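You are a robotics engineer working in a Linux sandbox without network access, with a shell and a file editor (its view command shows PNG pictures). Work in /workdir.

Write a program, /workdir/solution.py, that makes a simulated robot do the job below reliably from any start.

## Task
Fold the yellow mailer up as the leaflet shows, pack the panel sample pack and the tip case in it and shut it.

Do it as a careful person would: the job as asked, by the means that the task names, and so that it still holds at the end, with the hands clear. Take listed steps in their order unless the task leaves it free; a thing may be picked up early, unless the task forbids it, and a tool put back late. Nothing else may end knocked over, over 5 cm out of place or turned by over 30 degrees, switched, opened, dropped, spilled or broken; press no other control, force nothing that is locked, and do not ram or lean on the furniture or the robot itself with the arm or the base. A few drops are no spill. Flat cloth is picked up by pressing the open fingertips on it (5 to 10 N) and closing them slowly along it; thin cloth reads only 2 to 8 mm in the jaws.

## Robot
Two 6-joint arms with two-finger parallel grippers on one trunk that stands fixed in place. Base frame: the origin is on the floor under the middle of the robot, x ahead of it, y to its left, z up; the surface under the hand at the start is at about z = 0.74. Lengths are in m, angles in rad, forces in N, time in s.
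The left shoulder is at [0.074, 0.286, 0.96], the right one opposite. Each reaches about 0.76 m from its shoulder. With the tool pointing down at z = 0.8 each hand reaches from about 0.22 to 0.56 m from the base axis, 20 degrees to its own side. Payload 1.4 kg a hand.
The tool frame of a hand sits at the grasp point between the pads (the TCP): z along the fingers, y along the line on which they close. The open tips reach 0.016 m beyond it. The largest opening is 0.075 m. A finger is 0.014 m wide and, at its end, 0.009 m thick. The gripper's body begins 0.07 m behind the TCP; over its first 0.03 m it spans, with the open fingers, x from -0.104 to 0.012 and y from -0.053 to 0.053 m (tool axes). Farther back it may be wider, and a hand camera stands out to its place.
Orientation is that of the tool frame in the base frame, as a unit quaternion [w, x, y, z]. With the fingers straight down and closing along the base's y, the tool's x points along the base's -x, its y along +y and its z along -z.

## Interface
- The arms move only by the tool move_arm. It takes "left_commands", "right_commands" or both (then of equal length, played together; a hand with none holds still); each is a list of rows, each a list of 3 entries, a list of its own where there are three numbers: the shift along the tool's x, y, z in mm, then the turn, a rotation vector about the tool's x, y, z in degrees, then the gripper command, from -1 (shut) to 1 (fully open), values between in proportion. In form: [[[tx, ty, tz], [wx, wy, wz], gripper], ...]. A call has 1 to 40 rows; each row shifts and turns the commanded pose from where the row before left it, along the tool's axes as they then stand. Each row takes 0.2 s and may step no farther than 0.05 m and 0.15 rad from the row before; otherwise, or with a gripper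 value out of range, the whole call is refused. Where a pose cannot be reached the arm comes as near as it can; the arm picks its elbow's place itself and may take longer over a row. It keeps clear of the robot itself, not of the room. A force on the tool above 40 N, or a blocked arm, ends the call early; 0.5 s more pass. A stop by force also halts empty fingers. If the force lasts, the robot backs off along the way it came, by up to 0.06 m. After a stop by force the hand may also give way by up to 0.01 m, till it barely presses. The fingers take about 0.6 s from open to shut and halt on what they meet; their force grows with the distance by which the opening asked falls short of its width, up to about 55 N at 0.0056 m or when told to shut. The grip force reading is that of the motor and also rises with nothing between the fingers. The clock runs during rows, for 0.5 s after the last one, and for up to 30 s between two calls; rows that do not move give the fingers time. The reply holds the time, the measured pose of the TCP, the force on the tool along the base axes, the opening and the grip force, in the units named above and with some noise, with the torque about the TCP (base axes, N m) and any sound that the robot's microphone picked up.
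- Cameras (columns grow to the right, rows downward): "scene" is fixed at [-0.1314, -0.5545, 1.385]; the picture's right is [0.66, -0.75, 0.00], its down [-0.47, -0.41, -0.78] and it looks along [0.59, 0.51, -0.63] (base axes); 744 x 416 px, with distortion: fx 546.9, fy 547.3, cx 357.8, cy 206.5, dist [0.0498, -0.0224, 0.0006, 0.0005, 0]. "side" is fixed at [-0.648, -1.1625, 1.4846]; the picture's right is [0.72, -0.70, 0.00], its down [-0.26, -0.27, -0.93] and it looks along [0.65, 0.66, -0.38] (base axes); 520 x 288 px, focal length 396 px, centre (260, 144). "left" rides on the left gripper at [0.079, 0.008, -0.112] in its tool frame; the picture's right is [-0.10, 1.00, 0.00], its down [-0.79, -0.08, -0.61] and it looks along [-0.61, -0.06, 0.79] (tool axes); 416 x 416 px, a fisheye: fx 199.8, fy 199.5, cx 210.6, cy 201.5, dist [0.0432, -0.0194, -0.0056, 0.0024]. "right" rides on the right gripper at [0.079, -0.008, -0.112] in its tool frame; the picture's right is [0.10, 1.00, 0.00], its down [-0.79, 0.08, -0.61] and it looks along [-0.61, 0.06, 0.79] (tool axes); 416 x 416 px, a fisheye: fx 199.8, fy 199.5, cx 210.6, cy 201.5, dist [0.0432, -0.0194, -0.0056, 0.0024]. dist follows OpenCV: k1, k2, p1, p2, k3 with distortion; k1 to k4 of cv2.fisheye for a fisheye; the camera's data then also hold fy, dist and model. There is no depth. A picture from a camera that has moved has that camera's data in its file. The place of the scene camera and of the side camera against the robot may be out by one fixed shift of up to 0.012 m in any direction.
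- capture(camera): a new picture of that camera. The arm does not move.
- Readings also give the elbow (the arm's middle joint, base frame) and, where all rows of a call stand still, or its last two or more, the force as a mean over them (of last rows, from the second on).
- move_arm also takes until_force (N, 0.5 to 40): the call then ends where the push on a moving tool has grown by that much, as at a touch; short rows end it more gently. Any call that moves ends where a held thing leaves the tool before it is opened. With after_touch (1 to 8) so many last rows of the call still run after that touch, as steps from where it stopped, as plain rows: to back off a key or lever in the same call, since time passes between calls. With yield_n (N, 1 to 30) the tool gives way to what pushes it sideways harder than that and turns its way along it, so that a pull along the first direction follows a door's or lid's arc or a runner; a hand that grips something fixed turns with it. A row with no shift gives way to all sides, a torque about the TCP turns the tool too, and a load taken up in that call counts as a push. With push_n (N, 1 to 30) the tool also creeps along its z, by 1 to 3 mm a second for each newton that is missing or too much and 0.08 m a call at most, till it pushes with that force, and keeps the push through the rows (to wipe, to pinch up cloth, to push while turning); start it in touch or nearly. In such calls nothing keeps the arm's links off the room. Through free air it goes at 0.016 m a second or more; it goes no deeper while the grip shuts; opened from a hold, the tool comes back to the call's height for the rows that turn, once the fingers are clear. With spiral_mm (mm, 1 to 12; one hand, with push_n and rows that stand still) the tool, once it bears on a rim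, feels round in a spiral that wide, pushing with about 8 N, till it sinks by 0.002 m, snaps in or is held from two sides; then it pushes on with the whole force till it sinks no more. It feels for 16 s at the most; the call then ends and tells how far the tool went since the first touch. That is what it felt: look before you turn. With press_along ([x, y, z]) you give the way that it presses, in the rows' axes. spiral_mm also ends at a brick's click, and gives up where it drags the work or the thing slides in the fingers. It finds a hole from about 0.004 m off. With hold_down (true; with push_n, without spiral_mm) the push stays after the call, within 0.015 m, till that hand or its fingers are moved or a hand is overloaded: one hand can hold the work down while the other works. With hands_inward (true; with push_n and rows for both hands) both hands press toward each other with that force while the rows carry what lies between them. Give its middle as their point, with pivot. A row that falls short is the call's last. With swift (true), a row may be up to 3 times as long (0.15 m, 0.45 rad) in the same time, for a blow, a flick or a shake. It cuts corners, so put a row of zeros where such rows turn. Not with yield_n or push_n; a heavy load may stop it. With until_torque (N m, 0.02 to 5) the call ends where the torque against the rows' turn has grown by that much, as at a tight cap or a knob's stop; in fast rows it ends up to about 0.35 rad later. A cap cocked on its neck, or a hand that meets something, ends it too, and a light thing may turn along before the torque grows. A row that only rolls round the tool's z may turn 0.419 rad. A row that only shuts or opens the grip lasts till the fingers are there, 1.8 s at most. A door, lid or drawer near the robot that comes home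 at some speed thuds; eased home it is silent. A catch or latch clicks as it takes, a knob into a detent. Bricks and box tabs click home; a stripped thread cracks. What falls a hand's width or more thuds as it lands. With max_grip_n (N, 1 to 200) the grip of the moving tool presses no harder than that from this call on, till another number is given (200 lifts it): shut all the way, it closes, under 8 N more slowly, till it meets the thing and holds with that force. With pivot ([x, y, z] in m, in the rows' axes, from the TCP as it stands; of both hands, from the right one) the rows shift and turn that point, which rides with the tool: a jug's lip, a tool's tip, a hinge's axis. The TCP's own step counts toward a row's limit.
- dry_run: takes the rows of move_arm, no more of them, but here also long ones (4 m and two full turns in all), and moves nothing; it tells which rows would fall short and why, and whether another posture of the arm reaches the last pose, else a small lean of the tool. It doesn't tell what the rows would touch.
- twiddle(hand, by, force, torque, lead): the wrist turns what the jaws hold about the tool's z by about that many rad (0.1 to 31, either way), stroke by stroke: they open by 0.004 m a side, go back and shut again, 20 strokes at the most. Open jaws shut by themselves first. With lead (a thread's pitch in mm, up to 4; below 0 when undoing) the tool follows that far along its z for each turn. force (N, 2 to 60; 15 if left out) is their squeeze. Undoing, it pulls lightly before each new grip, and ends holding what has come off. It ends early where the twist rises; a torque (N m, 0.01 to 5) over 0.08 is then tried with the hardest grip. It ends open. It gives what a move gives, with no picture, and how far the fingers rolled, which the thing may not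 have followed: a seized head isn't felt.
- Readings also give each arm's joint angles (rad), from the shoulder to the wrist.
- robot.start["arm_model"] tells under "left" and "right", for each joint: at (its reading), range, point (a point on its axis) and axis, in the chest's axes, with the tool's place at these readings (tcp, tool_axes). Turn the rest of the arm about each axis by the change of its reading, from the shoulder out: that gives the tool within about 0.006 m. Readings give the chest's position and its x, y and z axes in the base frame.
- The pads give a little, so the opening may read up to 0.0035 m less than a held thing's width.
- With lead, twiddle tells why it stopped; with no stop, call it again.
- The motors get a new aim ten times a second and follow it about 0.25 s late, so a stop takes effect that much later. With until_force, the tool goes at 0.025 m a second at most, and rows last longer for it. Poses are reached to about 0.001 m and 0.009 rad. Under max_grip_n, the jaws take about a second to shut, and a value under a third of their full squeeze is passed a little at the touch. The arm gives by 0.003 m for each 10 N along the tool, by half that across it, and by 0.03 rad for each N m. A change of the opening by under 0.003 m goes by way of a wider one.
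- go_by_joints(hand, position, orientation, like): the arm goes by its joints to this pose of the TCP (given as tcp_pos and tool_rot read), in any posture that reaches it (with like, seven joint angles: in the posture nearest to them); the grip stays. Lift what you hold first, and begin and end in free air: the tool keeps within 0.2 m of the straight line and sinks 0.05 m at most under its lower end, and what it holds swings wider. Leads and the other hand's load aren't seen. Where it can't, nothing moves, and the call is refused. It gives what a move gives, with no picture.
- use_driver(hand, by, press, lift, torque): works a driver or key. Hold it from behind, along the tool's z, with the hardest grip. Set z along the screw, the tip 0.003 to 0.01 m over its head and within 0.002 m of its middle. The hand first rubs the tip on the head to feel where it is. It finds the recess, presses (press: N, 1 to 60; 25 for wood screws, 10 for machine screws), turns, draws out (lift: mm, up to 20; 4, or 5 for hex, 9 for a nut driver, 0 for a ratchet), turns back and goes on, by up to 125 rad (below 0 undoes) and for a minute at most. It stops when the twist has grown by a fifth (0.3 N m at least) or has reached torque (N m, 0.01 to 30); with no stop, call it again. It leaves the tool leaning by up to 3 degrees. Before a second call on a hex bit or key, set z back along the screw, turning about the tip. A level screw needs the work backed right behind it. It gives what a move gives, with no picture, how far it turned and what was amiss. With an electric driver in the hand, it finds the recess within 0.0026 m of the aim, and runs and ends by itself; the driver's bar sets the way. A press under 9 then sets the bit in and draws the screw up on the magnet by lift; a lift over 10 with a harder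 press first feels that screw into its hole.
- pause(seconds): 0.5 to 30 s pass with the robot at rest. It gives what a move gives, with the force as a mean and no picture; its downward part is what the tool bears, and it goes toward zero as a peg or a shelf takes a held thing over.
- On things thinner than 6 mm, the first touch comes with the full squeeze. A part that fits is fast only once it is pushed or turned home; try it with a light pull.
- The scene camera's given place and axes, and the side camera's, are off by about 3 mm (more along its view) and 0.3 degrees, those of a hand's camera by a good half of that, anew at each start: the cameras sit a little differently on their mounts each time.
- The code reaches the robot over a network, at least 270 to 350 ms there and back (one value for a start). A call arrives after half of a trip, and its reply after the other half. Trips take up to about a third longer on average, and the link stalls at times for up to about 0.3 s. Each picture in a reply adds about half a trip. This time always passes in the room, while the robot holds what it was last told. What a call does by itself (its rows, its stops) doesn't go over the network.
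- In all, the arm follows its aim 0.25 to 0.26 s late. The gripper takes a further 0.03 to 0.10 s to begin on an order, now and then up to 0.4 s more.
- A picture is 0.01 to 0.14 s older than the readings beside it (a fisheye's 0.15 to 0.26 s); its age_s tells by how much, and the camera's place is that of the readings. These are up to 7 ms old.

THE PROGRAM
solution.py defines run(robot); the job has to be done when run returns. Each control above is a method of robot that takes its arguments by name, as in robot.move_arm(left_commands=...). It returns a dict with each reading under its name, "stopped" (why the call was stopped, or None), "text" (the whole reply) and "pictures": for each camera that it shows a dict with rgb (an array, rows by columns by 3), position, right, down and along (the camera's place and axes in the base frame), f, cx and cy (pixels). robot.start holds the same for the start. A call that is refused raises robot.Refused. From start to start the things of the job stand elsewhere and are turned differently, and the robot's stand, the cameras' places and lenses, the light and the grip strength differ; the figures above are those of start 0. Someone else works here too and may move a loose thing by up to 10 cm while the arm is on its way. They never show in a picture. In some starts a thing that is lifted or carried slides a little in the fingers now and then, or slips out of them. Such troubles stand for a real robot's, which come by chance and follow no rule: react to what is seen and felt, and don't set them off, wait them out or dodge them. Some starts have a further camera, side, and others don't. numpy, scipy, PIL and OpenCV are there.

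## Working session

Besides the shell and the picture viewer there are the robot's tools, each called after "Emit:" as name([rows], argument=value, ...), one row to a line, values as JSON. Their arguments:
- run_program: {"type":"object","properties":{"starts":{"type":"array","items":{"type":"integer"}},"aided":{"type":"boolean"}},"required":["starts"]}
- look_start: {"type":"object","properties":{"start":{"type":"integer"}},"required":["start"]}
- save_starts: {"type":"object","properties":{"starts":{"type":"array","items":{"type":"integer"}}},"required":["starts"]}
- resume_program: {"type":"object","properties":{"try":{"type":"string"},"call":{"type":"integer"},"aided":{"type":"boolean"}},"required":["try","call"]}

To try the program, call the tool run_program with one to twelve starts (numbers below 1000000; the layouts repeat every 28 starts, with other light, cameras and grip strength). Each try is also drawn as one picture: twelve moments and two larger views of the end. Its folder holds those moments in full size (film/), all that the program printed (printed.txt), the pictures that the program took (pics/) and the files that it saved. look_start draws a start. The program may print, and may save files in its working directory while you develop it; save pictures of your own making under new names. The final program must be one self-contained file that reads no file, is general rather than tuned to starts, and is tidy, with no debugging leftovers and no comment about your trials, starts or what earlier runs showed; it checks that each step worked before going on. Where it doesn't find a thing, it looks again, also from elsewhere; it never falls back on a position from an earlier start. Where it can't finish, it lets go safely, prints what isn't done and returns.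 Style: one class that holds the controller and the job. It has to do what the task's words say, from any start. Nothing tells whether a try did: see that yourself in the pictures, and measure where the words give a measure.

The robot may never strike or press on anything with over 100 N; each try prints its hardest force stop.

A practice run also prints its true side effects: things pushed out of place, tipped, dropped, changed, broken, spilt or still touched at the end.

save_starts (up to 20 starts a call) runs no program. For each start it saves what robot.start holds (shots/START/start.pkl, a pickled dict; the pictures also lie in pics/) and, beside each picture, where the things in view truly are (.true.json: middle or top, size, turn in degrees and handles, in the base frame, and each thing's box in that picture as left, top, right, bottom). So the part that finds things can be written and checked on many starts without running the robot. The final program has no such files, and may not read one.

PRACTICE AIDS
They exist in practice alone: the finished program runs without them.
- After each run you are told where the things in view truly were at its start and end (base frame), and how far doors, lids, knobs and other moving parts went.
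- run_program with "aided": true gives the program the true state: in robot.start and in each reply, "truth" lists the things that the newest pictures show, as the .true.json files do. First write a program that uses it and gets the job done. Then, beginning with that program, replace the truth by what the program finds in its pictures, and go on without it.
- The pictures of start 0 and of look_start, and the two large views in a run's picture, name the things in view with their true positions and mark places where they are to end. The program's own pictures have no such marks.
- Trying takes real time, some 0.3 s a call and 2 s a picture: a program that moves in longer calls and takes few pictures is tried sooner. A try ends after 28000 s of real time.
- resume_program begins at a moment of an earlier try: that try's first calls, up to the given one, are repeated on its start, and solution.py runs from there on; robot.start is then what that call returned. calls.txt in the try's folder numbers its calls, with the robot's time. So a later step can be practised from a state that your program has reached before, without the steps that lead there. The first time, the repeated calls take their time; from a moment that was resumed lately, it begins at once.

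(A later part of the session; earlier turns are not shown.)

```bash
cd /workdir && cat src/f_hold.py
```

```text
    # ------------------------------------------------------------------ holding and moving the box

    def note(self, *what):
        pass

    def look(self, side, touched=()):
        return self.match(self.snap(side), touched)

    def watch(self, side, angles=(), shift=3, yaw=2.5):
        """Look again after a touch that has left creases at about these angles: name -> (angle, spread)."""
        for name in self.loose_creases():
            self.loosen(FOLD + INDEX[name], 1.5 if self.angle(name) > 15 else .4)
        for name, (angle, spread) in dict(angles).items():
            self.expect(name, angle, spread)
        self.box_may_have_moved(shift, yaw)
        if self.look(side, list(angles)) > .16:
            raise Mishap("the mailer does not look as it should")

    def vantage(self, side, height, swings=(0,), lean=(0, 0), aside=0, over=None):
        """A pose in reach that is nearly over the box, or over a point of the table, and the room that it has."""
        middle = (apply(self.box(), (0, 40 if self.angle("back") < 30 else 0, 0)) if over is None else over) + UP * height
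        bearing = np.degrees(np.arctan2(*(self.arms[side]["points"][0] - middle)[1::-1]))
        shifts = lattice(np.arange(-100, 201, 20), np.arange(-100, 101, 20), 0).reshape(-1, 3)
        poses = np.vstack([planar(*middle, bearing) @ planar(*shifts.T, 0) @ tool((0, aside, 0), swing, lean) for swing in swings])
        rooms = np.minimum(self.ease(side, poses), self.hand_room(side, poses, 75) - 15)
        best = np.argmax(4 * np.minimum(rooms, 25) - np.tile(np.linalg.norm(shifts, axis=1), len(swings)))
        return poses[best], rooms[best]

    def view_of(self, spot, height):
        """The hand that can best look at a point of the table, and its pose."""
        views = [(side, *self.vantage(side, height, (0, 45, -45), over=spot)) for side in HAND]
        return max(views, key=lambda view: 4 * min(view[2], 10) - np.linalg.norm(view[1][:2, 3] - spot[:2]))[:2]

    def overlook(self, first=1):
        """With both hands free, see from high up how the box stands, and search the table for it if need be."""
        for side in HAND:
            self.let_go(side)
        for side, pose in [(first, None), (-first, None), *self.viewpoints()]:
            view, room = self.vantage(side, 215, (0, 45, -45)) if pose is None else (pose, 1)
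            if room < 0:
                continue
            self.park(-side)
            self.travel(side, view, 75)
            shot, known = self.snap(side), (self.state.copy(), self.cov.copy())
            if pose is not None:
                self.state = self.search(shot, 340, 180)[0]
            self.box_may_have_moved(5, 3)
            for name in self.loose_creases():
                self.loosen(FOLD + INDEX[name], 4 if self.angle(name) > 15 else 1)
            if self.match(shot, self.loose_creases()) < .08 and shot["card"][self.outline(shot, self.state)].sum() > 1500:
                return
            self.state, self.cov = known
        raise Mishap("the mailer is not in sight")

    def approach(self, side, pose, opening, *creases):
        """Go to a pose near the box, and make sure from there that the box, and these creases, still stand as they did."""
        before = self.box()
        self.travel(side, self.relaxed(side, pose), opening)
        self.watch(side, {name: (self.angle(name), 5) for name in creases}, 1.5, 1)
        if self.apart(before, self.box()) > 30:
            raise Mishap("the mailer has moved")

    def posed(self, angles):
        """The panels' frames with some creases at other angles."""
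        state = self.state.copy()
        for name, angle in angles.items():
            state[FOLD + INDEX[name]] = angle
        return self.panel_frames(state)

    def pin(self, side, place, lean, force):
        """Press the card onto the table with shut fingertips, and keep pressing."""
        self.let_go(side)
        pose = lambda height: self.at((side * place[0], place[1], height), 90 - 90 * side, (side * lean[0], lean[1]))
        self.approach(side, pose(70), 0)
        near = pose(CARD + 5 + np.hypot(*lean) / 7)
        self.move(side, near, step=15)
        self.settle(side, near)
        self.holding[side] = "pin", side
        self.press_down(side, force)
        self.note("pinned", side)

    def clasp(self, side, grip, thinnest=.9, thickest=7):
        """Shut the jaws, and check that they hold card."""
        self.stay(side, 4, 0, max_grip_n=200)
        self.holding[side] = grip
        self.note(grip[0], side)
        if not thinnest < self.width(side) < thickest:
            raise Mishap(f"the {HAND[side]} hand missed the {grip[0]}")

    def grip_poses(self, kind, end, outward=1):
        """Poses in the box frame by which a hand comes to hold one end of the box, with its camera outward (1) or inward (-1)."""
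        if kind == "wall":
            y, z, lean = (-15, 40, 47) if self.angle("tuck") > 30 else (-8, 35, 33)
            return [tool((85 * end, y, height), -90, (0, -lean)) for height in (85, z)]
        if kind == "upright front":
            start, last = (tool((38 * end, -54 - 24 / np.tan(np.radians(angle)), 24), 90 - 90 * end, (27 * end, angle - 90))
                           for angle in (np.clip(self.angle("front"), 70, 90), 84))
            return [start @ frame(place=(0, 0, -75)), start, last]
        upright = tool(((56 - 6 * outward) * end, -54, 20), 90 - 90 * end * outward, (8 * end * (outward > 0), 0))
        return [frame(place=(0, -27, z)) @ upright for z in (68, -12)] + [leaning(LOW * (kind == "low front")) @ upright]

    def grip_room(self, side, grip, boxes):
        """How well a grip can be taken with the box at each of the poses."""
        return np.min([self.ease(side, boxes @ pose) for pose in self.grip_poses(*grip)], 0)

    def take(self, side, kind, end=None, outward=1):
        """Have the hand hold the box, by one of its grips."""
        grip = kind, side if end is None else end, outward
        if self.holding.get(side) != grip:
            if kind not in ("ear", "lid") and self.grip_room(side, grip, self.box()) < -12:
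                raise Mishap(f"the {kind} is out of the {HAND[side]} hand's reach")
            self.let_go(side)
            if kind != "lid" or -side not in self.holding:
                self.park(-side)
            {"front": self.grip_front, "low front": self.grip_front, "upright front": self.grip_astride, "wall": self.grip_astride,
             "ear": self.grip_back_ear, "lid": self.grip_lid}[kind](side, grip)

    def let_go(self, side, angles=()):
        """Open the jaws and draw the hand clear of what it holds."""
        if self.holding.get(side, (None,))[0] in ITEMS and self.holds(side):
            self.rise(side, 110)
            self.travel(side, raised(self.holding[side][1], 50))
            return self.set_down(side, raised(self.holding[side][1], 1), 60, 16)
        kind = self.holding.pop(side, (None,))[0]
        if kind in ITEMS:
            self.items.pop(kind, None)
            self.last_seen[kind] = np.r_[self.true_pose(side)[:2, 3], self.state[BOX][2]]
            self.stay(side, 3, 75, max_grip_n=200)
        elif kind == "front":
            self.rebase(side)
            pose, out = self.true_pose(side), -self.box()[:3, 1]
            self.move(side, (pose, 12), (frame(place=out * 6) @ pose, 40), (frame(place=out * 22) @ pose, 72), step=6, slack=30)
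            angles = {"front": (48, 11), **dict(angles)}
        elif kind not in (None, "pin"):
            self.stay(side, 3, 34)
        if kind:
            self.rebase(side)
            clear = self.true_pose(side) @ frame(place=(0, 0, -50 if kind in ("lid", "wall") else -62))
            above = self.relaxed(side, raised(clear, {"lid": 60, "wall": 30}.get(kind, 20)))
            self.move(side, *[clear] * (kind != "wall"), above, step=15, slack=30)
            self.watch(side, angles)

    def grip_front(self, side, grip):
        """Take the half raised front wall from above; it comes into line with the jaws as they close and rise with its edge."""
        def astride(angle, slack):
            cos, sin = polar(angle)
            depth = min(58.4 * (polar(start)[1] + max(sin - polar(max(start, 58))[1], 0)) - 6, 40)
            span = (depth * cos + CARD) / sin
            shift = leaning(lean * (angle - start) / (90 - start)) @ frame(place=(0, span / 2 - 58.4 * cos, 58.4 * sin - depth - 20))
            return self.box() @ shift @ self.grip_poses("front", *grip[1:])[-1], min(span + slack, 75)

        start, lean = min(self.angle("front"), 85), LOW * (grip[0] == "low front")
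        self.approach(side, raised(astride(start, 24)[0], 80), astride(start, 24)[1], "front")
        start = min(self.angle("front"), 85)
        self.move(side, astride(start, 24))
        self.settle(side, astride(start, 24)[0], 2)
        self.move(side, astride(start, 10), astride(start, 2))
        self.move(side, *[astride(angle, -1) for angle in np.linspace(start, 90, 13)], astride(90, 0), astride(90, 0), max_grip_n=12)
        self.note("astride", side)
        self.stay(side, 2, 9)
        self.move(side, self.box() @ self.grip_poses(*grip)[-1], step=4)
        self.clasp(side, grip)
        self.watch(side, {"front": (90 - lean, 4)}, 6)

    def grip_astride(self, side, grip):
        """Take a finished side wall, or the creased front wall, from above."""
        self.approach(side, self.box() @ self.grip_poses(*grip)[0], 36)
        goals = [self.box() @ pose for pose in self.grip_poses(*grip)]
        self.move(side, *goals)
        self.settle(side, goals[-1], 1.2)
        if grip[0] == "wall":
            return self.clasp(side, grip, 4, 14)
        self.clasp(side, grip)
        self.watch(side, {"front": (84, 3)})

    def grip_back_ear(self, side, grip):
        """Take a back ear, bring the back wall upright by it and press the box down."""
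        def astride(angle):
            ear = self.posed({"back": angle, "back ear" + END[side]: 90})[INDEX["back ear" + END[side]]]
            return self.at(apply(ear, (side * 117, 84, CARD / 2)), -90, (0, 47 - angle))

        self.approach(side, raised(astride(self.angle("back")) @ frame(place=(0, 0, -50)), 30), 32)
        start = self.angle("back")
        self.move(side, astride(start) @ frame(place=(0, 0, -50)), astride(start))
        self.settle(side, astride(start), 1.5)
        self.clasp(side, grip)
        self.move(side, *[raised(astride(angle), 2) for angle in np.linspace(start, 85, 3)], step=6)
        self.press_down(side, 6)
        self.watch(side, {"back": (87, 3), "back ear" + END[side]: (90, 2)})
        self.trim_back(side)

    def trim_back(self, side):
        """Have the back wall a little short of upright, where a side flap can pass the lid and go in."""
        for _ in range(3):
            self.note("trim", side)
            if 85 < self.angle("back") < 89.3:
                return
            hinge = self.box() @ frame(place=(0, 54, 0))
            self.rebase(side)
            turned = hinge @ frame(turn((np.radians(86.5 - self.angle("back")), 0, 0))) @ inverse(hinge)
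            self.move(side, raised(turned @ self.true_pose(side), 3))
            self.press_down(side, 6)
            self.watch(side, {"back": (87, 2.5)})

    def at_lid(self, side, out, up, inward, lean):
        """Pose of a hand that comes from the side, with its jaws across the lid's plane."""
        lid = self.panel_frames(self.state)[INDEX["lid"]] @ frame(turn((-np.pi / 2, 0, 0)), (0, 113.1, CARD / 2))
        return self.box() @ lid @ tool((side * out, -inward, up), 90 - 90 * side, (side * lean, 0))

    def grip_lid(self, side, grip):
        """Take the upright lid from the side, over its flat wing."""
        self.approach(side, self.at_lid(side, 120, 125, 0, 62), 36)
        self.move(side, self.at_lid(side, 112, 110, 0, 62), self.at_lid(side, 100, 68, 0, 66), self.at_lid(side, 64, 50, 0, 66))
        self.settle(side, self.at_lid(side, 64, 50, 0, 66), 1.5)
        self.clasp(side, grip)

    def carry(self, side, way):
        """Slide the box, which the hand holds, through places (x, y, z, yaw). If it catches, it forces the jaws open."""
        self.park(-side)
        self.rebase(side)
        hold, places, width = inverse(self.box()) @ self.true_pose(side), np.vstack([self.state[BOX], *way]), self.width(side)
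        places[:, 3] = np.unwrap(places[:, 3], period=360)
        places[1:-1] = (places[:-2] + 2 * places[1:-1] + places[2:]) / 4
        goals = [raised(planar(*place), 4) @ hold for place in places] + [planar(*places[-1]) @ hold]
        for first in range(0, len(goals), 3):
            self.move(side, *goals[first:first + 3], step=12)
            if self.width(side) > width + 3:
                self.tried["blocked"] += 1
                self.move(side, *goals[first:first + 2][::-1], planar(*places[max(first - 1, 0)]) @ hold, step=12)
                self.placed(side, hold)
                raise Mishap("the mailer has caught on something")
        self.placed(side, hold)

    def placed(self, side, hold, angles=()):
        """Take the box's place from the hand that holds it, and check it in a picture."""
        self.set_box(self.true_pose(side) @ inverse(hold))
        self.watch(side, angles, 4)
        self.note("placed", side)
        if self.width(side) < .9:
            raise Mishap("the mailer has slipped out")

    def grips(self):
        """The ways in which the box can be moved as it is now: hand and grip."""
        held = [grip[0] for grip in self.holding.values()]
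        if self.locked:
            return [(side, ("wall", side, 1)) for side in self.locked if self.lid_slope() > 70]
        if self.angle("front") > 65 and "front" not in held:
            return [(side, ("upright front", side, 1)) for side in HAND]
        kind = "front" if "front" in held or self.beam_room(self.state[BOX][None])[0] > -2 else "low front"
        return [(side, (kind, end, outward)) for side in HAND for end in HAND for outward in (1, -1)]

    def bring(self, step, side, favourite=None, load=None, regrip=True):
        """Slide the box to where there is room for a step, if need be by one grip after another and with items put aside."""
        def judge(places):
            away = np.abs(wrap(places[:, 3] + 90))
            costs = 3000 + 10 * away
            if (away < 66).any():
                costs[away < 66] = self.fitness(step, side, places[away < 66], load)[1]
            return costs

        def uncovered(hand, grip, places):
            ease = self.ease(hand, planar(*places.T) @ self.grip_poses("front", *grip[1:])[-1])
            return 40 * np.maximum(12 - self.beam_room(places), 0) + 40 * np.maximum(6 - ease, 0)

        carried = 0
        for _ in range(9):
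            if self.tried["search"] < 3:
                self.tried["search"] += not self.find_items()
            cost = judge(self.state[BOX][None])[0]
            plans = [(cost + 25 - 50 * carried, 0, (), [])]
            usable = [(hand, grip) for hand, grip in self.grips()
                      if self.holding.get(hand) == grip or regrip and self.grip_room(hand, grip, self.box()) > 0]
            for hand, grip in usable * int(cost > 30):
                price, way = self.route(hand, grip, partial(uncovered, hand, grip) if grip[0] == "low front" else judge)
                plans += [(price + 25 * (self.holding.get(hand) != grip) + 25 * (hand != favourite), hand, grip, way)] * bool(way)
            price, hand, grip, way = min(plans)
            if cost > 330 and regrip and self.grips() and (not usable or usable[0][1][0] == "low front" and price > 400):
                self.shove()
                continue
            free = way if step == "pack" else self.clear_way(step, side, way)
            if free is None:
                continue
            if not way:
                break
            self.take(hand, *grip)
            self.carry(hand, free)
            if grip[0] != "low front":
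                carried += len(free) == len(way)
            elif len(free) == len(way):
                self.holding[hand] = "front", *grip[1:]
                self.turn_front(hand, 90)
        self.note("room %s %.0f %s" % (step, self.fitness(step, side, self.state[BOX][None], load)[0][0], self.state[BOX].round()))

    def clear_way(self, step, side, way):
        """Put aside an item that lies in the box's way or in a step's, or else give that part of the way which is free."""
        card = self.footprint(1)
        for count in [len(way)] + [len(way) // share for share in (2, 4) if len(way) >= 2 * share]:
            needed = [apply(planar(*place), card) for place in way[2:count]]
            last = self.step_points(step, side, 1) if count == len(way) else card
            needed = np.vstack(needed + [apply(planar(*[self.state[BOX], *way][count]), last)])
            busy = self.distances(np.vstack([needed, apply(self.box(), card)]))
            blocking = [name for name in self.items if self.item_room(needed, *set(ITEMS) - {name}).min() < 5]
            awkward = [name for name in self.items if step == "book" and not self.moves[name] and name not in blocking
                       and self.best_grip(name, True, "mailer")[0] < 3 < self.best_grip(name, False)[0]]
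            if any(self.stage(name, busy) for name in blocking + awkward if self.moves[name] < 5):
                return None
            if not blocking:
                return way[:count]
        return way

    def depths(self):
        """How deep each point of the card lies under something that stands on the table."""
        return -self.mapped(self.clutter, apply(self.box(), self.footprint(1)))

    def pull_out(self):
        """Draw the blank from under something that stands on it. If it is wedged so that the thing comes along, put both back."""
        def bare_strip():
            side, pose = self.view_of(spot, 215)
            self.park(-side)
            self.let_go(side)
            self.travel(side, pose, 75)
            shot = self.snap(side)
            return self.lookup(self.bare_table(shot), self.project(shot, apply(inverse(self.camera(shot)), strip))).mean()

        def slide(places):
            hand, grip = max(self.grips(), key=lambda grip: self.grip_room(*grip, planar(*places.T)).min())
            self.take(hand, *grip)
            self.carry(hand, places[1:])

        if self.angle("front") < 31:
            return self.raise_front()
        flat, cells = apply(self.box(), self.footprint(1)), self.cells()
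        spot = flat[self.depths() > 10].mean(0)
        out = (self.state[BOX][:3] - spot) * (1, 1, 0)
        places = self.state[BOX] + np.outer((0, 15, 30, 45), (*out / np.linalg.norm(out), 0))
        strip = cells[(np.abs(self.clutter - 12) < 9) & (np.linalg.norm(cells - spot, axis=-1) < 260) & (self.distances(flat) > 20)
                      & ((cells - spot) @ out > -.5 * np.linalg.norm(out) * np.linalg.norm(cells - spot, axis=-1))
                      & ((cells - spot) @ out < .5 * np.linalg.norm(out) * np.linalg.norm(cells - spot, axis=-1))]
        before = bare_strip()
        slide(places)
        after = bare_strip()
        self.note("strip %d %.2f %.2f" % (len(strip), before, after))
        if after < .75 * before:
            slide(places[::-1])
            raise Impasse("the blank is wedged under something that must stay in its place")
        self.freed = True

    def turn_front(self, side, *angles):
        """Turn the front wall, which the hand holds, through some angles."""
        self.rebase(side)
        flat = leaning(self.angle("front")) @ inverse(self.box()) @ self.true_pose(side)
        stops = np.r_[self.angle("front"), angles]
        self.move(side, *[self.box() @ leaning(-angle) @ flat for angle in np.linspace(stops[:-1], stops[1:], 7).T.ravel()], step=4)
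        self.watch(side, {"front": (angles[-1], 4)}, 5)

    def shove(self):
        """Push the box toward a place where its front wall can be raised, or where it can be taken hold of."""
        def merit(boxes):
            places = np.c_[boxes[:, :3, 3], heading(boxes)]
            if self.angle("front") < 31:
                reach = self.levers(boxes, [30])[1].max(0)
            else:
                grips = [(hand, (grip[0].replace("low ", ""), *grip[1:])) for hand, grip in self.grips()]
                reach = np.minimum(np.max([self.grip_room(*grip, boxes) for grip in grips], 0), self.beam_room(places) + 10)
            return 4 * np.minimum(reach, 20) + 3 * np.minimum(self.least(self.room(self.cells()), places, self.footprint()), 5)

        for side in HAND:
            self.let_go(side)
        if self.locked:
            rim, middle, gyration, height = (self.edge_owner == 0) & ~self.edge_cut & (self.edge_normal[:, 1] < -.5), 10, 60, 15
        else:
            lying = self.folded(self.panel_frames(self.state), self.edge_owner, self.edge_point)[:, 2] < 5
            rim, middle, gyration, height = lying & self.edge_cut & (self.panel_at(self.edge_point + 25 * self.edge_normal) < 0), 55, 120, 0
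        side = self.nudge(self.box(), self.edge_point[rim][::2], self.edge_normal[rim][::2], (0, middle, CARD / 2), gyration, merit, height)
        self.box_may_have_moved(25, 8)
        self.overlook(side)

    def nudge(self, pose, points, normals, middle, gyration, merit, height=0, item=None):
        """Push the box or an item along the table, at that point of its rim which brings it nearest to a pose of high merit."""
        def clear(above, start, end):
            way = np.array(steps_to(above, start, 15) + steps_to(start, end, 15))
            return self.hand_room(side, start, 0) > 3 and (not item or self.hand_room(side, way, 0, item).min() > 6)

        goals = pose @ planar(*lattice(np.arange(-120, 121, 20), np.arange(-120, 121, 20), 0, np.arange(-45, 46, 15)).reshape(-1, 4).T)
        pushes, arms = -50 * normals, points - middle
        spins = np.cross(arms, pushes)[:, 2] / (gyration ** 2 + (arms ** 2).sum(1))
        ends = pose @ planar(*(points + pushes).T, np.degrees(spins)) @ planar(*(-points).T, 0)
        marks = [(gyration, 0, 0), (-gyration, 0, 0)]
        far = np.linalg.norm(apply(ends, marks)[:, None] - apply(goals, marks), axis=-1).mean(-1)
        values, plans = (merit(goals) - far).max(1) + merit(ends) / 10, []
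        points, ways = apply(pose, points * (1, 1, 0)), -normals @ pose[:3, :3].T
        for side in HAND:
            strokes, costs = [], []
            for point, way, value in zip(points, ways, values):
                bearing = np.degrees(np.arctan2(*(self.arms[side]["points"][0] - point)[1::-1]))
                shifts = np.array([frame(place=way * along + UP * up) for along, up in ((-20 - height, 60), (-20 - height, 7), (46, 7))])
                for lean in [size * way[:2] for size in (7, 18, 36)[:2 + (height > 0)]] + [size * polar(bearing) for size in (25, 42) if height]:
                    strokes += [shifts @ tool(point, facing, lean) for facing in bearing + np.arange(-100, 101, 25)]
                    costs += [np.linalg.norm(lean) / 10 - value] * 9
            strokes = np.array(strokes)
            rooms = self.ease(side, strokes).min(1)
            costs = np.array(costs) - np.minimum(rooms, 15) / 3
            fit = (index for index in np.argsort(costs) if rooms[index] > 2 and clear(*strokes[index]))
            plans += [(costs[index], side, strokes[index]) for index in islice(fit, 1)]
        if not plans:
            raise Mishap("no place to push at is in reach")
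        _, side, (above, start, end) = min(plans)
        self.park(-side)
        self.travel(side, above, 0)
        self.move(side, start)
        self.settle(side, start)
        self.push(side, 7, 3)
        shift = frame(place=end[:3, 3] - start[:3, 3])
        self.play(side, [(blend(self.command[side], shift @ self.command[side], k / 14), 0) for k in range(1, 15)],
                  push_n=3, press_along=self.downward(side))
        self.note("nudged", side)
        self.rise(side, 60)
        return side
```

```bash
cd /workdir && cat src/f_zfold.py
```

```text
    # ------------------------------------------------------------------ folding

    def touching(self, name, angles, flat, facing, lean, gap=0.0):
        """Pose of a hand whose shut fingers touch a panel's outer face, with their tip over a point of the flat blank."""
        panel = self.posed(angles)[INDEX[name]]
        pose = tool(apply(panel, (*flat, 0)), facing, lean)
        up, wide, thick = lattice(np.linspace(0, 1, 43), np.linspace(0, 1, 7), (-1, 1)).reshape(-1, 3).T
        fingers = np.c_[-7 - 78 * up + (14 + 83 * up) * wide, thick * (9 + 14 * up), TIP - 84 * up]
        points = apply(inverse(panel) @ pose, fingers)
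        family = np.flatnonzero(RIDES[:, INDEX[name]])
        pose[:3, 3] -= panel[:3, 2] * (gap + points[np.isin(self.panel_at(points), family), 2].max())
        return self.box() @ pose

    def levers(self, boxes, rolls=(30, 45)):
        """The ways to lever the front wall up (hand, place along it, facing, roll), and the room of each for each box pose."""
        ways = [(side, x, facing, roll) for side in HAND for x in (-62, -35, 35, 62) for facing in (0, 180) for roll in rolls]
        return ways, np.array([np.min([self.item_room(apply(boxes, (x, -120, 0))) - 12]
                                      + [self.ease(side, boxes @ tool((x, y, z), facing, (0, lean)))
                                         for y, z, lean in ((-83, 50, 0), (-83, 2, -2), (-65, 22, roll))], 0) for side, x, facing, roll in ways])

    def raise_front(self):
        """Get the front wall off the table, far enough to take hold of it. A way that gains little is less liked the next time."""
        ways, rooms = self.levers(self.box(), (30, 45) if self.angle("back") < 30 else [30])
        if rooms.max() < 4:
            return self.shove()
        merits = [min(room, 12) + way[3] / 3 - abs(way[1]) / 15 - 4 * self.tried[way[:3]] - 100 * (room < 4) for room, way in zip(rooms, ways)]
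        way, before = ways[np.argmax(merits)], self.angle("front")
        self.tried[way[:3]] += 1
        self.lever_front(*way)
        self.tried[way[:3]] -= self.angle("front") > before + 5

    def lever_front(self, side, x, facing, roll):
        """Pin the floor with one finger, catch the front wall's edge with the other and roll the hand."""
        out, up = 58.4 * polar(self.angle("front"))
        opening, outer = out + (1 if up < 4 else 5), 1 if facing == 0 else -1
        pose = lambda gap, z: self.at((x, -54 - out - gap, z), facing, (0, -2), outer * opening / 2)
        self.park(-side)
        self.approach(side, pose(4, 50 + up), opening)
        near = pose(opening - out + .6, 8)
        self.move(side, near)
        self.settle(side, near)
        force = self.touch_down(side, 24 if up < 4 else 15)
        self.stay(side, 7, 0, push_n=force, max_grip_n=6)
        self.note("shut", side, outer * opening / 2)
        pivot = frame(place=(0, -outer * (self.width(side) / 2 + 9), TIP))
        rolled = lambda angle: pivot @ frame(turn((np.radians(-outer * angle), 0, 0))) @ inverse(pivot)
        pace, most = ((5, 17), (2.5, 12), (1.5, 9))[min(self.tried["stiff"], 2)]
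        force = np.clip(force + 27 - self.strain(side), 9, most)
        try:
            self.play(side, [(self.command[side] @ rolled(angle), 0) for angle in np.arange(pace, roll + 1, pace)], push_n=force,
                      max_grip_n=min(force, 12 if up < 15 else 7), press_along=(self.downward(side) @ rolled(roll / 3)[:3, :3]).tolist())
            self.wait(1.5)
        except Mishap:
            self.tried["stiff"] += 1
        self.note("roll", side, outer * self.width(side) / 2)
        start, width, (_, back, lift) = self.command[side], self.width(side), (inverse(self.box()) @ self.true_pose(side))[:3, :3]
        self.play(side, [(start @ frame(place=lift * (8 + 6 * k) + back * min(4 + 4 * k, 10)), min(75, width + 4 * k)) for k in range(6)], max_grip_n=200)
        self.rise(side, 75)
        self.note("lifted", side)
        self.watch(side, {"front": (.5 * (self.angle("front") + roll), 12)}, 7)

    def crease_back(self):
        """One hand pins the back wall while the other, which holds the front wall, shuts the blank like a book."""
        def swung(angle, lean, radius):
            out, up = radius * polar(angle)
            return self.box() @ frame(turn((-np.radians(lean), 0, 0)), (0, 54 - out, up)) @ frame(place=(0, 54, 0)) @ hold

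        def swing(start, end, **options):
            goals = [swung(*goal) for goal in np.linspace(start, end, int(np.abs(np.subtract(end, start)).max() / 8) + 2)[1:]]
            self.move(side, *goals, step=8, **options)
            self.note("swing%d" % end[0], side)

        def reached():
            """Where the floor's front crease has got to: how far behind the back one, and how high."""
            return apply(inverse(self.box()) @ self.true_pose(side) @ inverse(hold), (0, -54, 0))[1:] - (54, 0)

        if self.angle("front") < 31:
            return self.raise_front()
        side = self.better_side("book")
        self.bring("book", side, side)
        self.take(side, "front")
        if self.fitness("book", side, self.state[BOX][None])[0] < 5:
            self.bring("book", side, side, regrip=False)
            self.take(side, "front")
        self.pin(-side, (60, 100), (38, 14), 18)
        self.rebase(side)
        hold, pressing = inverse(self.box()) @ self.true_pose(side), lambda: dict(push_n=9, press_along=self.downward(side))
        try:
            swing((0, 0, 108), (106, 12, 106), slack=30)
            led = 106
            while reached()[0] < 8 and led < 125:
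                swing((led, 12, 106), (led + 6, 12, 106), slack=30)
                led += 6
        except Mishap:
            led = np.degrees(np.arctan2(reached()[1], -reached()[0]))
            swing((led, 0, 108), (4, 0, 108), slack=45)
            self.let_go(-side, {"back": (.4 * led, 10)})
            raise
        self.push(side, 3, 7, hold_down=True)
        self.rebase(-side)
        self.move(-side, self.true_pose(-side) @ frame(place=(0, 0, -30)), self.at((-side * 115, 114, 85), 90 + 90 * side, (-side * 34, 4)),
                  self.at((-side * 150, 115, 130), 90 + 90 * side, (-side * 30, -8)))
        del self.holding[-side]
        self.park(-side)
        self.note("left", side)
        swing((led, 12, 106), (128, 12, 106), **pressing())
        self.rebase(side)
        for led in (134, 140, 144, 148, 152, 156):
            if reached()[1] > 64:
                swing((led - 1, 12, 108), (led, 12, 108))
        self.wait(6)
        self.move(side, swung(120, 6, 118))
        self.rebase(side)
        swing((120, 6, 118), (92, -32, 112))
        self.push(side, 5, 8)
        swing((92, -32, 108), (55, -22, 108), **pressing())
        self.rebase(side)
        swing((55, -22, 108), (30, -10, 108))
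        swing((30, -10, 108), (6, 0, 108))
        self.placed(side, hold, {"back": (68, 8), "front": (82, 6)})
        if self.angle("back") > 45:
            self.bring("front", side, side)
            if self.holding.get(side, ("",))[0] == "front":
                upright = self.grip_poses(*self.holding[side])[-1]
                leans = [lean for lean in range(0, 33, 4) if self.ease(side, self.box() @ leaning(-lean) @ upright) > 0]
                self.turn_front(side, *[90 + max(leans, default=0)] * 2, 88)
            self.let_go(side, {"back": (68, 8)})

    def crease_front(self):
        """Bend the front wall far over, so that it springs back no farther than upright."""
        against = lambda angle, y=-99, gap=0: self.touching("front", {"front": angle}, (side * 55, y), 90 - 90 * side, (side * 30, 0), gap)
        if self.angle("front") < 32:
            return self.raise_front()
        side = self.better_side("book")
        self.bring("front", side)
        self.park(side)
        self.pin(-side, (62, 22), (30, -8), 25)
        self.approach(side, raised(against(self.angle("front"), -112, 8), 60), 0)
        start = self.angle("front")
        self.move(side, against(start, -112, 8))
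        self.move(side, against(start + 10, -108), *[against(angle, np.interp(angle, (55, 90), (-108, -99)))
                                                     for angle in (70, 90, 110, 125, 140, 155, 170) if angle > start + 15], step=6)
        self.push(side, 8, 6)
        self.note("over", side)
        self.wait(10)
        self.tried["front crease"] += 1
        self.rebase(side)
        self.move(side, against(120), against(90), against(60, -108, 5), raised(against(60, -108, 5), 60))
        self.watch(side, {"front": (85, 8), "front ear+": (-12, 6), "front ear-": (-12, 6)})
        self.let_go(-side)

    def fold_ear(self, side, wall):
        """While the other hand holds the front wall, bend an ear so far in that it springs back to a right angle."""
        if self.holding.get(-side, ("",))[0] != "upright front" or self.fitness("ears", side, self.state[BOX][None])[0] < 0:
            self.bring("ears", side, -side)
        self.take(-side, "upright front")
        if wall == "front":
            return self.push_ear(side, wall, 158, 0, ((45, 110, 150), (-12, 0, 14)), 4)
        if self.angle("back ear" + END[side]) < 30:
            self.push_ear(side, wall, 75, -90, ((45, 75), (-15, -22)), .5)
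        self.push_ear(side, wall, 158, 0, ((45, 100), (-20, -20)), 4)

    def push_ear(self, side, wall, most, facing, leans, dwell):
        """With shut fingertips, push an ear round to an angle and come away again."""
        ear, start = wall + " ear" + END[side], self.angle(wall)

        def against(angle, gap=0):
            leaning, height = start, 20
            if wall == "back":
                leaning, height = np.interp(angle, (0, 25, 60, 100), (start, 84, 84, start + 2)), np.interp(angle, (45, 90), (28, 18))
            flat = (side * 123, (54 + height) * (1 if wall == "back" else -1))
            return self.touching(ear, {ear: angle, wall: start if gap > 6 else leaning}, flat, 90 + side * (facing - 90),
                                 (side * 43, np.interp(angle, *leans)), gap)

        beside = lambda angle: frame(place=self.box()[:3, 0] * side * 40) @ against(angle, 10)
        self.approach(side, raised(beside(self.angle(ear)), 70), 0, ear)
        first, rest = self.angle(ear), .58 * most - 2
        self.move(side, beside(first), against(first, 8))
        self.move(side, *[against(angle) for angle in np.arange(most, first + 5, -15)[::-1]], step=6)
        self.note(ear, side)
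        self.wait(dwell)
        self.move(side, *[against(angle, 3) for angle in np.arange(most - 20, rest, -20)], against(rest, 7), step=8)
        self.move(side, frame(place=self.box()[:3, 0] * side * 25) @ against(rest, 7))
        self.rise(side, 110)
        self.watch(side, {ear: (rest, 10), wall: (start, 5)})

    def rolled(self, side):
        return self.angle("outer" + END[side]) > 70 and self.angle("top" + END[side]) + self.angle("inner" + END[side]) > 165

    def roll_jaws(self, side, x, z, lean, opening, finger=-1):
        """A hand at a side flap, with the end of the inner (-1) or outer (1) finger's pad at that place."""
        return self.at((side * x, -8, z + 3), -90, (side * lean, -33), -finger * side * opening / 2), opening

    def roll_side(self, side):
        """Raise a side flap, bend it over the ears, pinch it together and press its tabs into their slots."""
        jaws, names = partial(self.roll_jaws, side), [part + END[side] for part in ("outer", "top", "inner")]
        self.bring("roll", side, -side)
        self.park(side)
        self.take(-side, "wall" if -side in self.locked else "ear")
        self.clicks, curl = 0, self.angle(names[1]) + self.angle(names[2])
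        if self.rolled(side):
            self.approach(side, jaws(96, 85, 0, 44, 1)[0], 44, *names)
            self.move(side, jaws(96, 85, 0, 44, 1), jaws(95, 42, 0, 43, 1))
        else:
            (self.raise_curled if curl > 80 else self.raise_flap)(side)
            self.move(side, jaws(90, 50, 35, 34, 1), jaws(89, 44, 20, 42, 1), step=4)
            self.note("over", side, -side * self.width(side) / 2)
            self.move(side, jaws(89, 36, 6, 38, 1), step=4)
        for _ in range(4):
            self.pinch_side(side)
            if self.rolled(side):
                self.seat_side(side)
            if side in self.locked or not self.rolled(side):
                return
            self.move(side, jaws(96, 85, 0, 44, 1))
            self.move(side, jaws(95, 42, 0, 43, 1))

    def raise_flap(self, side):
        """Tip the box to get the fingers under a side flap's edge, raise the flap and bend its upper part inward."""
        def under(angle, deep, gap=0.0):
            x, z = (88.2, 0) + 122.8 * polar(angle) - deep * polar(50) + (9 + deep / 6) * polar(-40)
            return jaws(x + gap, z + 2, 40, 0)

        jaws, outer = partial(self.roll_jaws, side), self.angle("outer" + END[side])
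        start = max(outer, 20)
        if start > 55 or self.angle("top" + END[side]) + self.angle("inner" + END[side]) > 40:
            self.approach(side, raised(jaws(150, 86, 38, 44)[0], 30), 44)
            self.press_down(-side, 6)
            self.move(side, jaws(150, 86, 38, 44))
        else:
            self.approach(side, raised(under(start, 30, 30)[0], 80), 0)
            self.rebase(-side)
            hold, edge = raised(self.true_pose(-side), 6), self.box() @ frame(place=(-side * 88.2, 0, 0))
            self.move(-side, hold, edge @ frame(turn((0, np.radians(-side * 11 * (outer < 18)), 0))) @ inverse(edge) @ hold)
            self.move(side, under(start, 30, 30), under(start, 30))
            self.move(-side, hold)
            self.press_down(-side, 6)
            self.move(side, *[under(*goal) for goal in ((30, 27), (40, 24), (48, 22), (57, 20)) if goal[0] > start], jaws(139, 85, 40, 0), step=6)
            self.note("raised", side)
        self.move(side, jaws(121, 86, 40, 20 + self.opening[side] / 2), jaws(104, 84, 36, 48), jaws(92, 82, 32, 60), step=6)
        self.note("upright", side, side * self.width(side) / 2)
        self.move(side, jaws(76, 79, 35, 58), jaws(64, 73, 35, 48), step=4)

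    def raise_curled(self, side):
        """Bring a side flap that has come unrolled upright again, with the outer finger under its curl."""
        def behind(angle, opening, gap=0.0):
            x, z = (88.2, 1.4) + 61 * polar(angle) - min(4 + angle / 5, 12) * polar(55) + (9 if opening == 0 else 0) * polar(-35)
            return self.roll_jaws(side, x + gap, max(z, 5), 35, opening, 1)

        start = min(self.angle("outer" + END[side]), 85)
        opening = 72 * (start > 35)
        self.approach(side, raised(behind(start, opening, 15)[0], 75), opening)
        self.press_down(-side, 6)
        self.move(side, behind(start, opening, 15))
        self.move(side, *[behind(angle, opening) for angle in np.linspace(start, 90, 6)], step=5)
        self.note("curled", side)
        if not opening:
            self.wait(4)
            self.move(side, behind(70, 0), behind(45, 0, 5), behind(35, 0, 15))
            self.rise(side, 100)
            raise Mishap("the side flap had come down")

    def pinch_side(self, side):
        """Pinch a rolled side wall together, and draw it downward while letting go."""
        jaws = partial(self.roll_jaws, side)
        self.move(side, jaws(89, 22, 0, 34, 1), jaws(89, 14, 0, 32, 1), step=3)
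        self.rebase(side)
        self.move(side, jaws(89.5, 13, 0, 20, 1), jaws(89.5, 13, 0, 10, 1), step=1.5, max_grip_n=200)
        self.stay(side, 8, 0)
        self.note("pinched", side)
        self.move(side, *[(jaws(89.5, z, 0, 10, 1)[0], opening) for z, opening in ((6, 0), (5, 5), (-1, 10), (8, 14))], step=1)
        self.move(side, jaws(89.5, 13, 0, 28, 1), step=1.5)
        self.rise(side, 85)
        self.watch(side, {"outer" + END[side]: (90, 3), "top" + END[side]: (78, 8), "inner" + END[side]: (102, 8)}, 5)

    def seat_side(self, side):
        """Press on a rolled side wall; it is locked once its tabs have clicked into the slots."""
        above = lambda z: self.at((side * 82.5, -8, z), -90, (0, -33))
        self.move(side, (above(85), 0), above(71))
        self.settle(side, above(71))
        self.touch_down(side, 18)
        self.note("seated", side)
        self.rise(side, 85)
        if self.clicks:
            self.locked.add(side)
            for name in ("front", "back", "front ear" + END[side], "back ear" + END[side]):
                self.expect(name, 90, 2)
        top, spread = (88, 3) if self.clicks else (74, 8)
        self.watch(side, {"outer" + END[side]: (90, 2), "top" + END[side]: (top, spread), "inner" + END[side]: (180 - top, spread)})

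    def fold_wing(self, side):
        """Push a wing round with one finger of the open hand, then pinch it against the lid."""
        lean = 66 if self.angle("tuck") > 30 else 55

        def front_pad(out, inward, opening=48):
            return self.at_lid(side, out, 44, inward - opening / 2, lean), opening

        self.bring("wing" if lean < 60 else "last wing", side, -side)
        self.take(-side, "wall")
        self.let_go(side)
        self.approach(side, raised(front_pad(115, -32)[0], 60), 48)
        self.move(side, front_pad(115, -30), front_pad(112, -22))
        self.move(side, front_pad(112, 26), front_pad(98, 36), front_pad(77, 35), step=6)
        self.note("wing90", side)
        self.move(side, front_pad(64, 28), front_pad(54, 21), step=6)
        self.move(side, front_pad(54, 10, 14), front_pad(54, 4, 1.5), step=3)
        self.wait(1)
        self.note("pinched", side)
        rest = (96, 8) if self.width(side) > 3.3 else (50, 20)
        self.move(side, front_pad(54, 12, 20), step=3)
        self.rebase(side)
        self.move(side, front_pad(57, 24, 42), front_pad(65, 34, 52), front_pad(85, 38, 56), front_pad(112, 38, 56), step=6)
        self.rise(side, 150)
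        self.watch(side, {"wing" + END[side]: rest, "lid": (self.angle("lid"), 4)})

    def fold_tuck(self, side=1):
        """While the other hand holds the lid, bend the tuck flap forward as far as the folded wing lets it go."""
        against = lambda angle, reach=256, gap=0: self.touching("tuck", {"tuck": angle}, (0, reach), -90,
                                                                (side * 15, np.interp(angle, (0, 60, 112), (-8, -5, -22))), gap)
        beside = lambda pose: frame(place=self.box()[:3, 0] * side * 120) @ pose
        self.bring("tuck", side)
        self.take(-side, "lid")
        self.let_go(side)
        self.approach(side, beside(against(0, 250, 10)), 0)
        self.move(side, beside(against(0, 250, 10)), against(0, 250, 10))
        self.lead[side], held = np.zeros(3), inverse(self.true_pose(-side))
        given = lambda: self.true_pose(-side) @ held
        for angle, kept in ((22, 1), (42, 1), (60, .8), (78, .55), (95, .3), (107, .3)):
            self.lead[side][:2] *= kept
            missed = self.follow(side, against(angle), 4, 45, given)
            self.note("t%d miss%.0f lead%s" % (angle, missed, (self.box()[:3, :3].T @ self.lead[side]).round()), side)
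            if missed > 14:
                break
        self.wait(3)
        lid = given() @ self.box() @ self.panel_frames(self.state)[INDEX["lid"]]
        _, ahead, inward = apply(inverse(lid) @ self.true_pose(side), [(x, y, TIP) for x in (-7, 7) for y in (-9, 9)]).T
        rest = .56 * min(np.degrees(np.arctan2(inward, ahead - 217.6)).max(), angle + 8) - 2
        self.note("reached %.0f" % ((rest + 2) / .56))
        self.move(side, *[against(back, 256, 3) for back in np.arange(angle - 20, rest, -20)], against(rest - 10, 256, 10), step=8)
        self.move(side, beside(against(rest - 10, 256, 10)))
        self.tried["tuck crease"] += 1
        self.box_may_have_moved(6, 4)
        self.let_go(-side, {"tuck": (rest, 6)})
        self.watch(side, {"tuck": (rest, 7), "lid": (self.angle("lid"), 3)})

    def lid_slope(self):
        return 180 - self.angle("back") - self.angle("lid")

    def lid_jaws(self, side, place, pitch, opening):
        """Jaws across the lid's front edge, with the rear finger at a place."""
        tilted = frame(turn((np.radians(pitch), 0, 0)), place)
        return self.box() @ tilted @ tool((0, -opening / 2, 3), 90 - 90 * side, (side * 25, 0)), opening

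    def shut_lid(self, side=1):
        """Astride the lid's front edge, one finger swings the lid down while the other keeps the tuck pushed in."""
        def spots(slope, tuck, ahead, behind):
            back = np.interp(slope, (88, 95), (87.5, 85))
            frames = self.posed({"back": back, "lid": 180 - back - slope, "tuck": tuck})
            return apply(frames[INDEX["tuck"]], (0, 217.6 + ahead, 0)), apply(frames[INDEX["lid"]], (0, 217.6 - behind, 0))

        def vee(slope, tuck, ahead, behind):
            front, rear = spots(slope, tuck, ahead, behind)
            return self.lid_jaws(side, rear, np.degrees(np.arctan2(rear[2] - front[2], rear[1] - front[1])), np.linalg.norm(front - rear))

        on_lid = lambda slope, opening: self.lid_jaws(side, spots(slope, 90, 0, 30)[1], 2, opening)
        over = lambda height, opening=46: self.lid_jaws(side, spots(self.lid_slope(), 90, 0, 0)[1] + (0, 13, height), 0, opening)
        if self.angle("tuck") < 25 and self.lid_slope() < 70:
            raise Impasse("the tuck flap has been pressed flat")
        self.bring("shut", side)
        self.park(-side)
        self.let_go(side)
        self.approach(side, frame(place=self.box()[:3, 0] * side * 110) @ over(50)[0], 46, "tuck", "lid")
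        slope = self.lid_slope()
        if slope > 70:
            up, ahead = 53.6 * polar(self.angle("tuck") + 84 - slope)
            height, opening = np.clip(up + 4, 25, 52), np.clip(ahead + 5, 28, 46)
            self.move(side, over(52), over(52, opening), over(height, opening))
            self.settle(side, over(height, opening)[0], 1.5)
            self.move(side, over(20, opening / 2 + 23), over(-7), step=4)
        else:
            astride, opening = vee(slope, self.angle("tuck"), 32, 24)
            self.move(side, over(45), (astride @ frame(place=(0, 0, -20)), opening))
            self.settle(side, astride @ frame(place=(0, 0, -20)), 1.5)
            self.move(side, astride, vee(slope, 90, 30, 22), vee(slope, 112, 30, 22), step=4)
        self.note("astride", side)
        self.move(side, *[vee(*spot) for spot in ((88, 100, 30, 9), (75, 106, 30, 13), (60, 110, 30, 18), (48, 112, 30, 22))
                          if spot[0] < slope + 5], step=4)
        self.note("e48", side)
        self.lead[side] = np.zeros(3)
        self.follow(side, vee(36, 116, 30, 24), 2, 12)
        self.note("e36", side)
        self.follow(side, vee(25, 114, 30, 24), 3, 12)
        self.note("e25", side)
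        self.move(side, vee(16, 102, 16, 30), step=3)
        self.note("e16", side)
        self.move(side, on_lid(12, 48), on_lid(10, 62), on_lid(3, 62), step=4)
        self.touch_down(side, 14)
        self.note("pressed", side)
        self.rise(side, 130)
        self.watch(side, {"back": (84, 2), "lid": (85, 10), "tuck": (95, 10)}, 6, 4)
        self.overlook(side)
```

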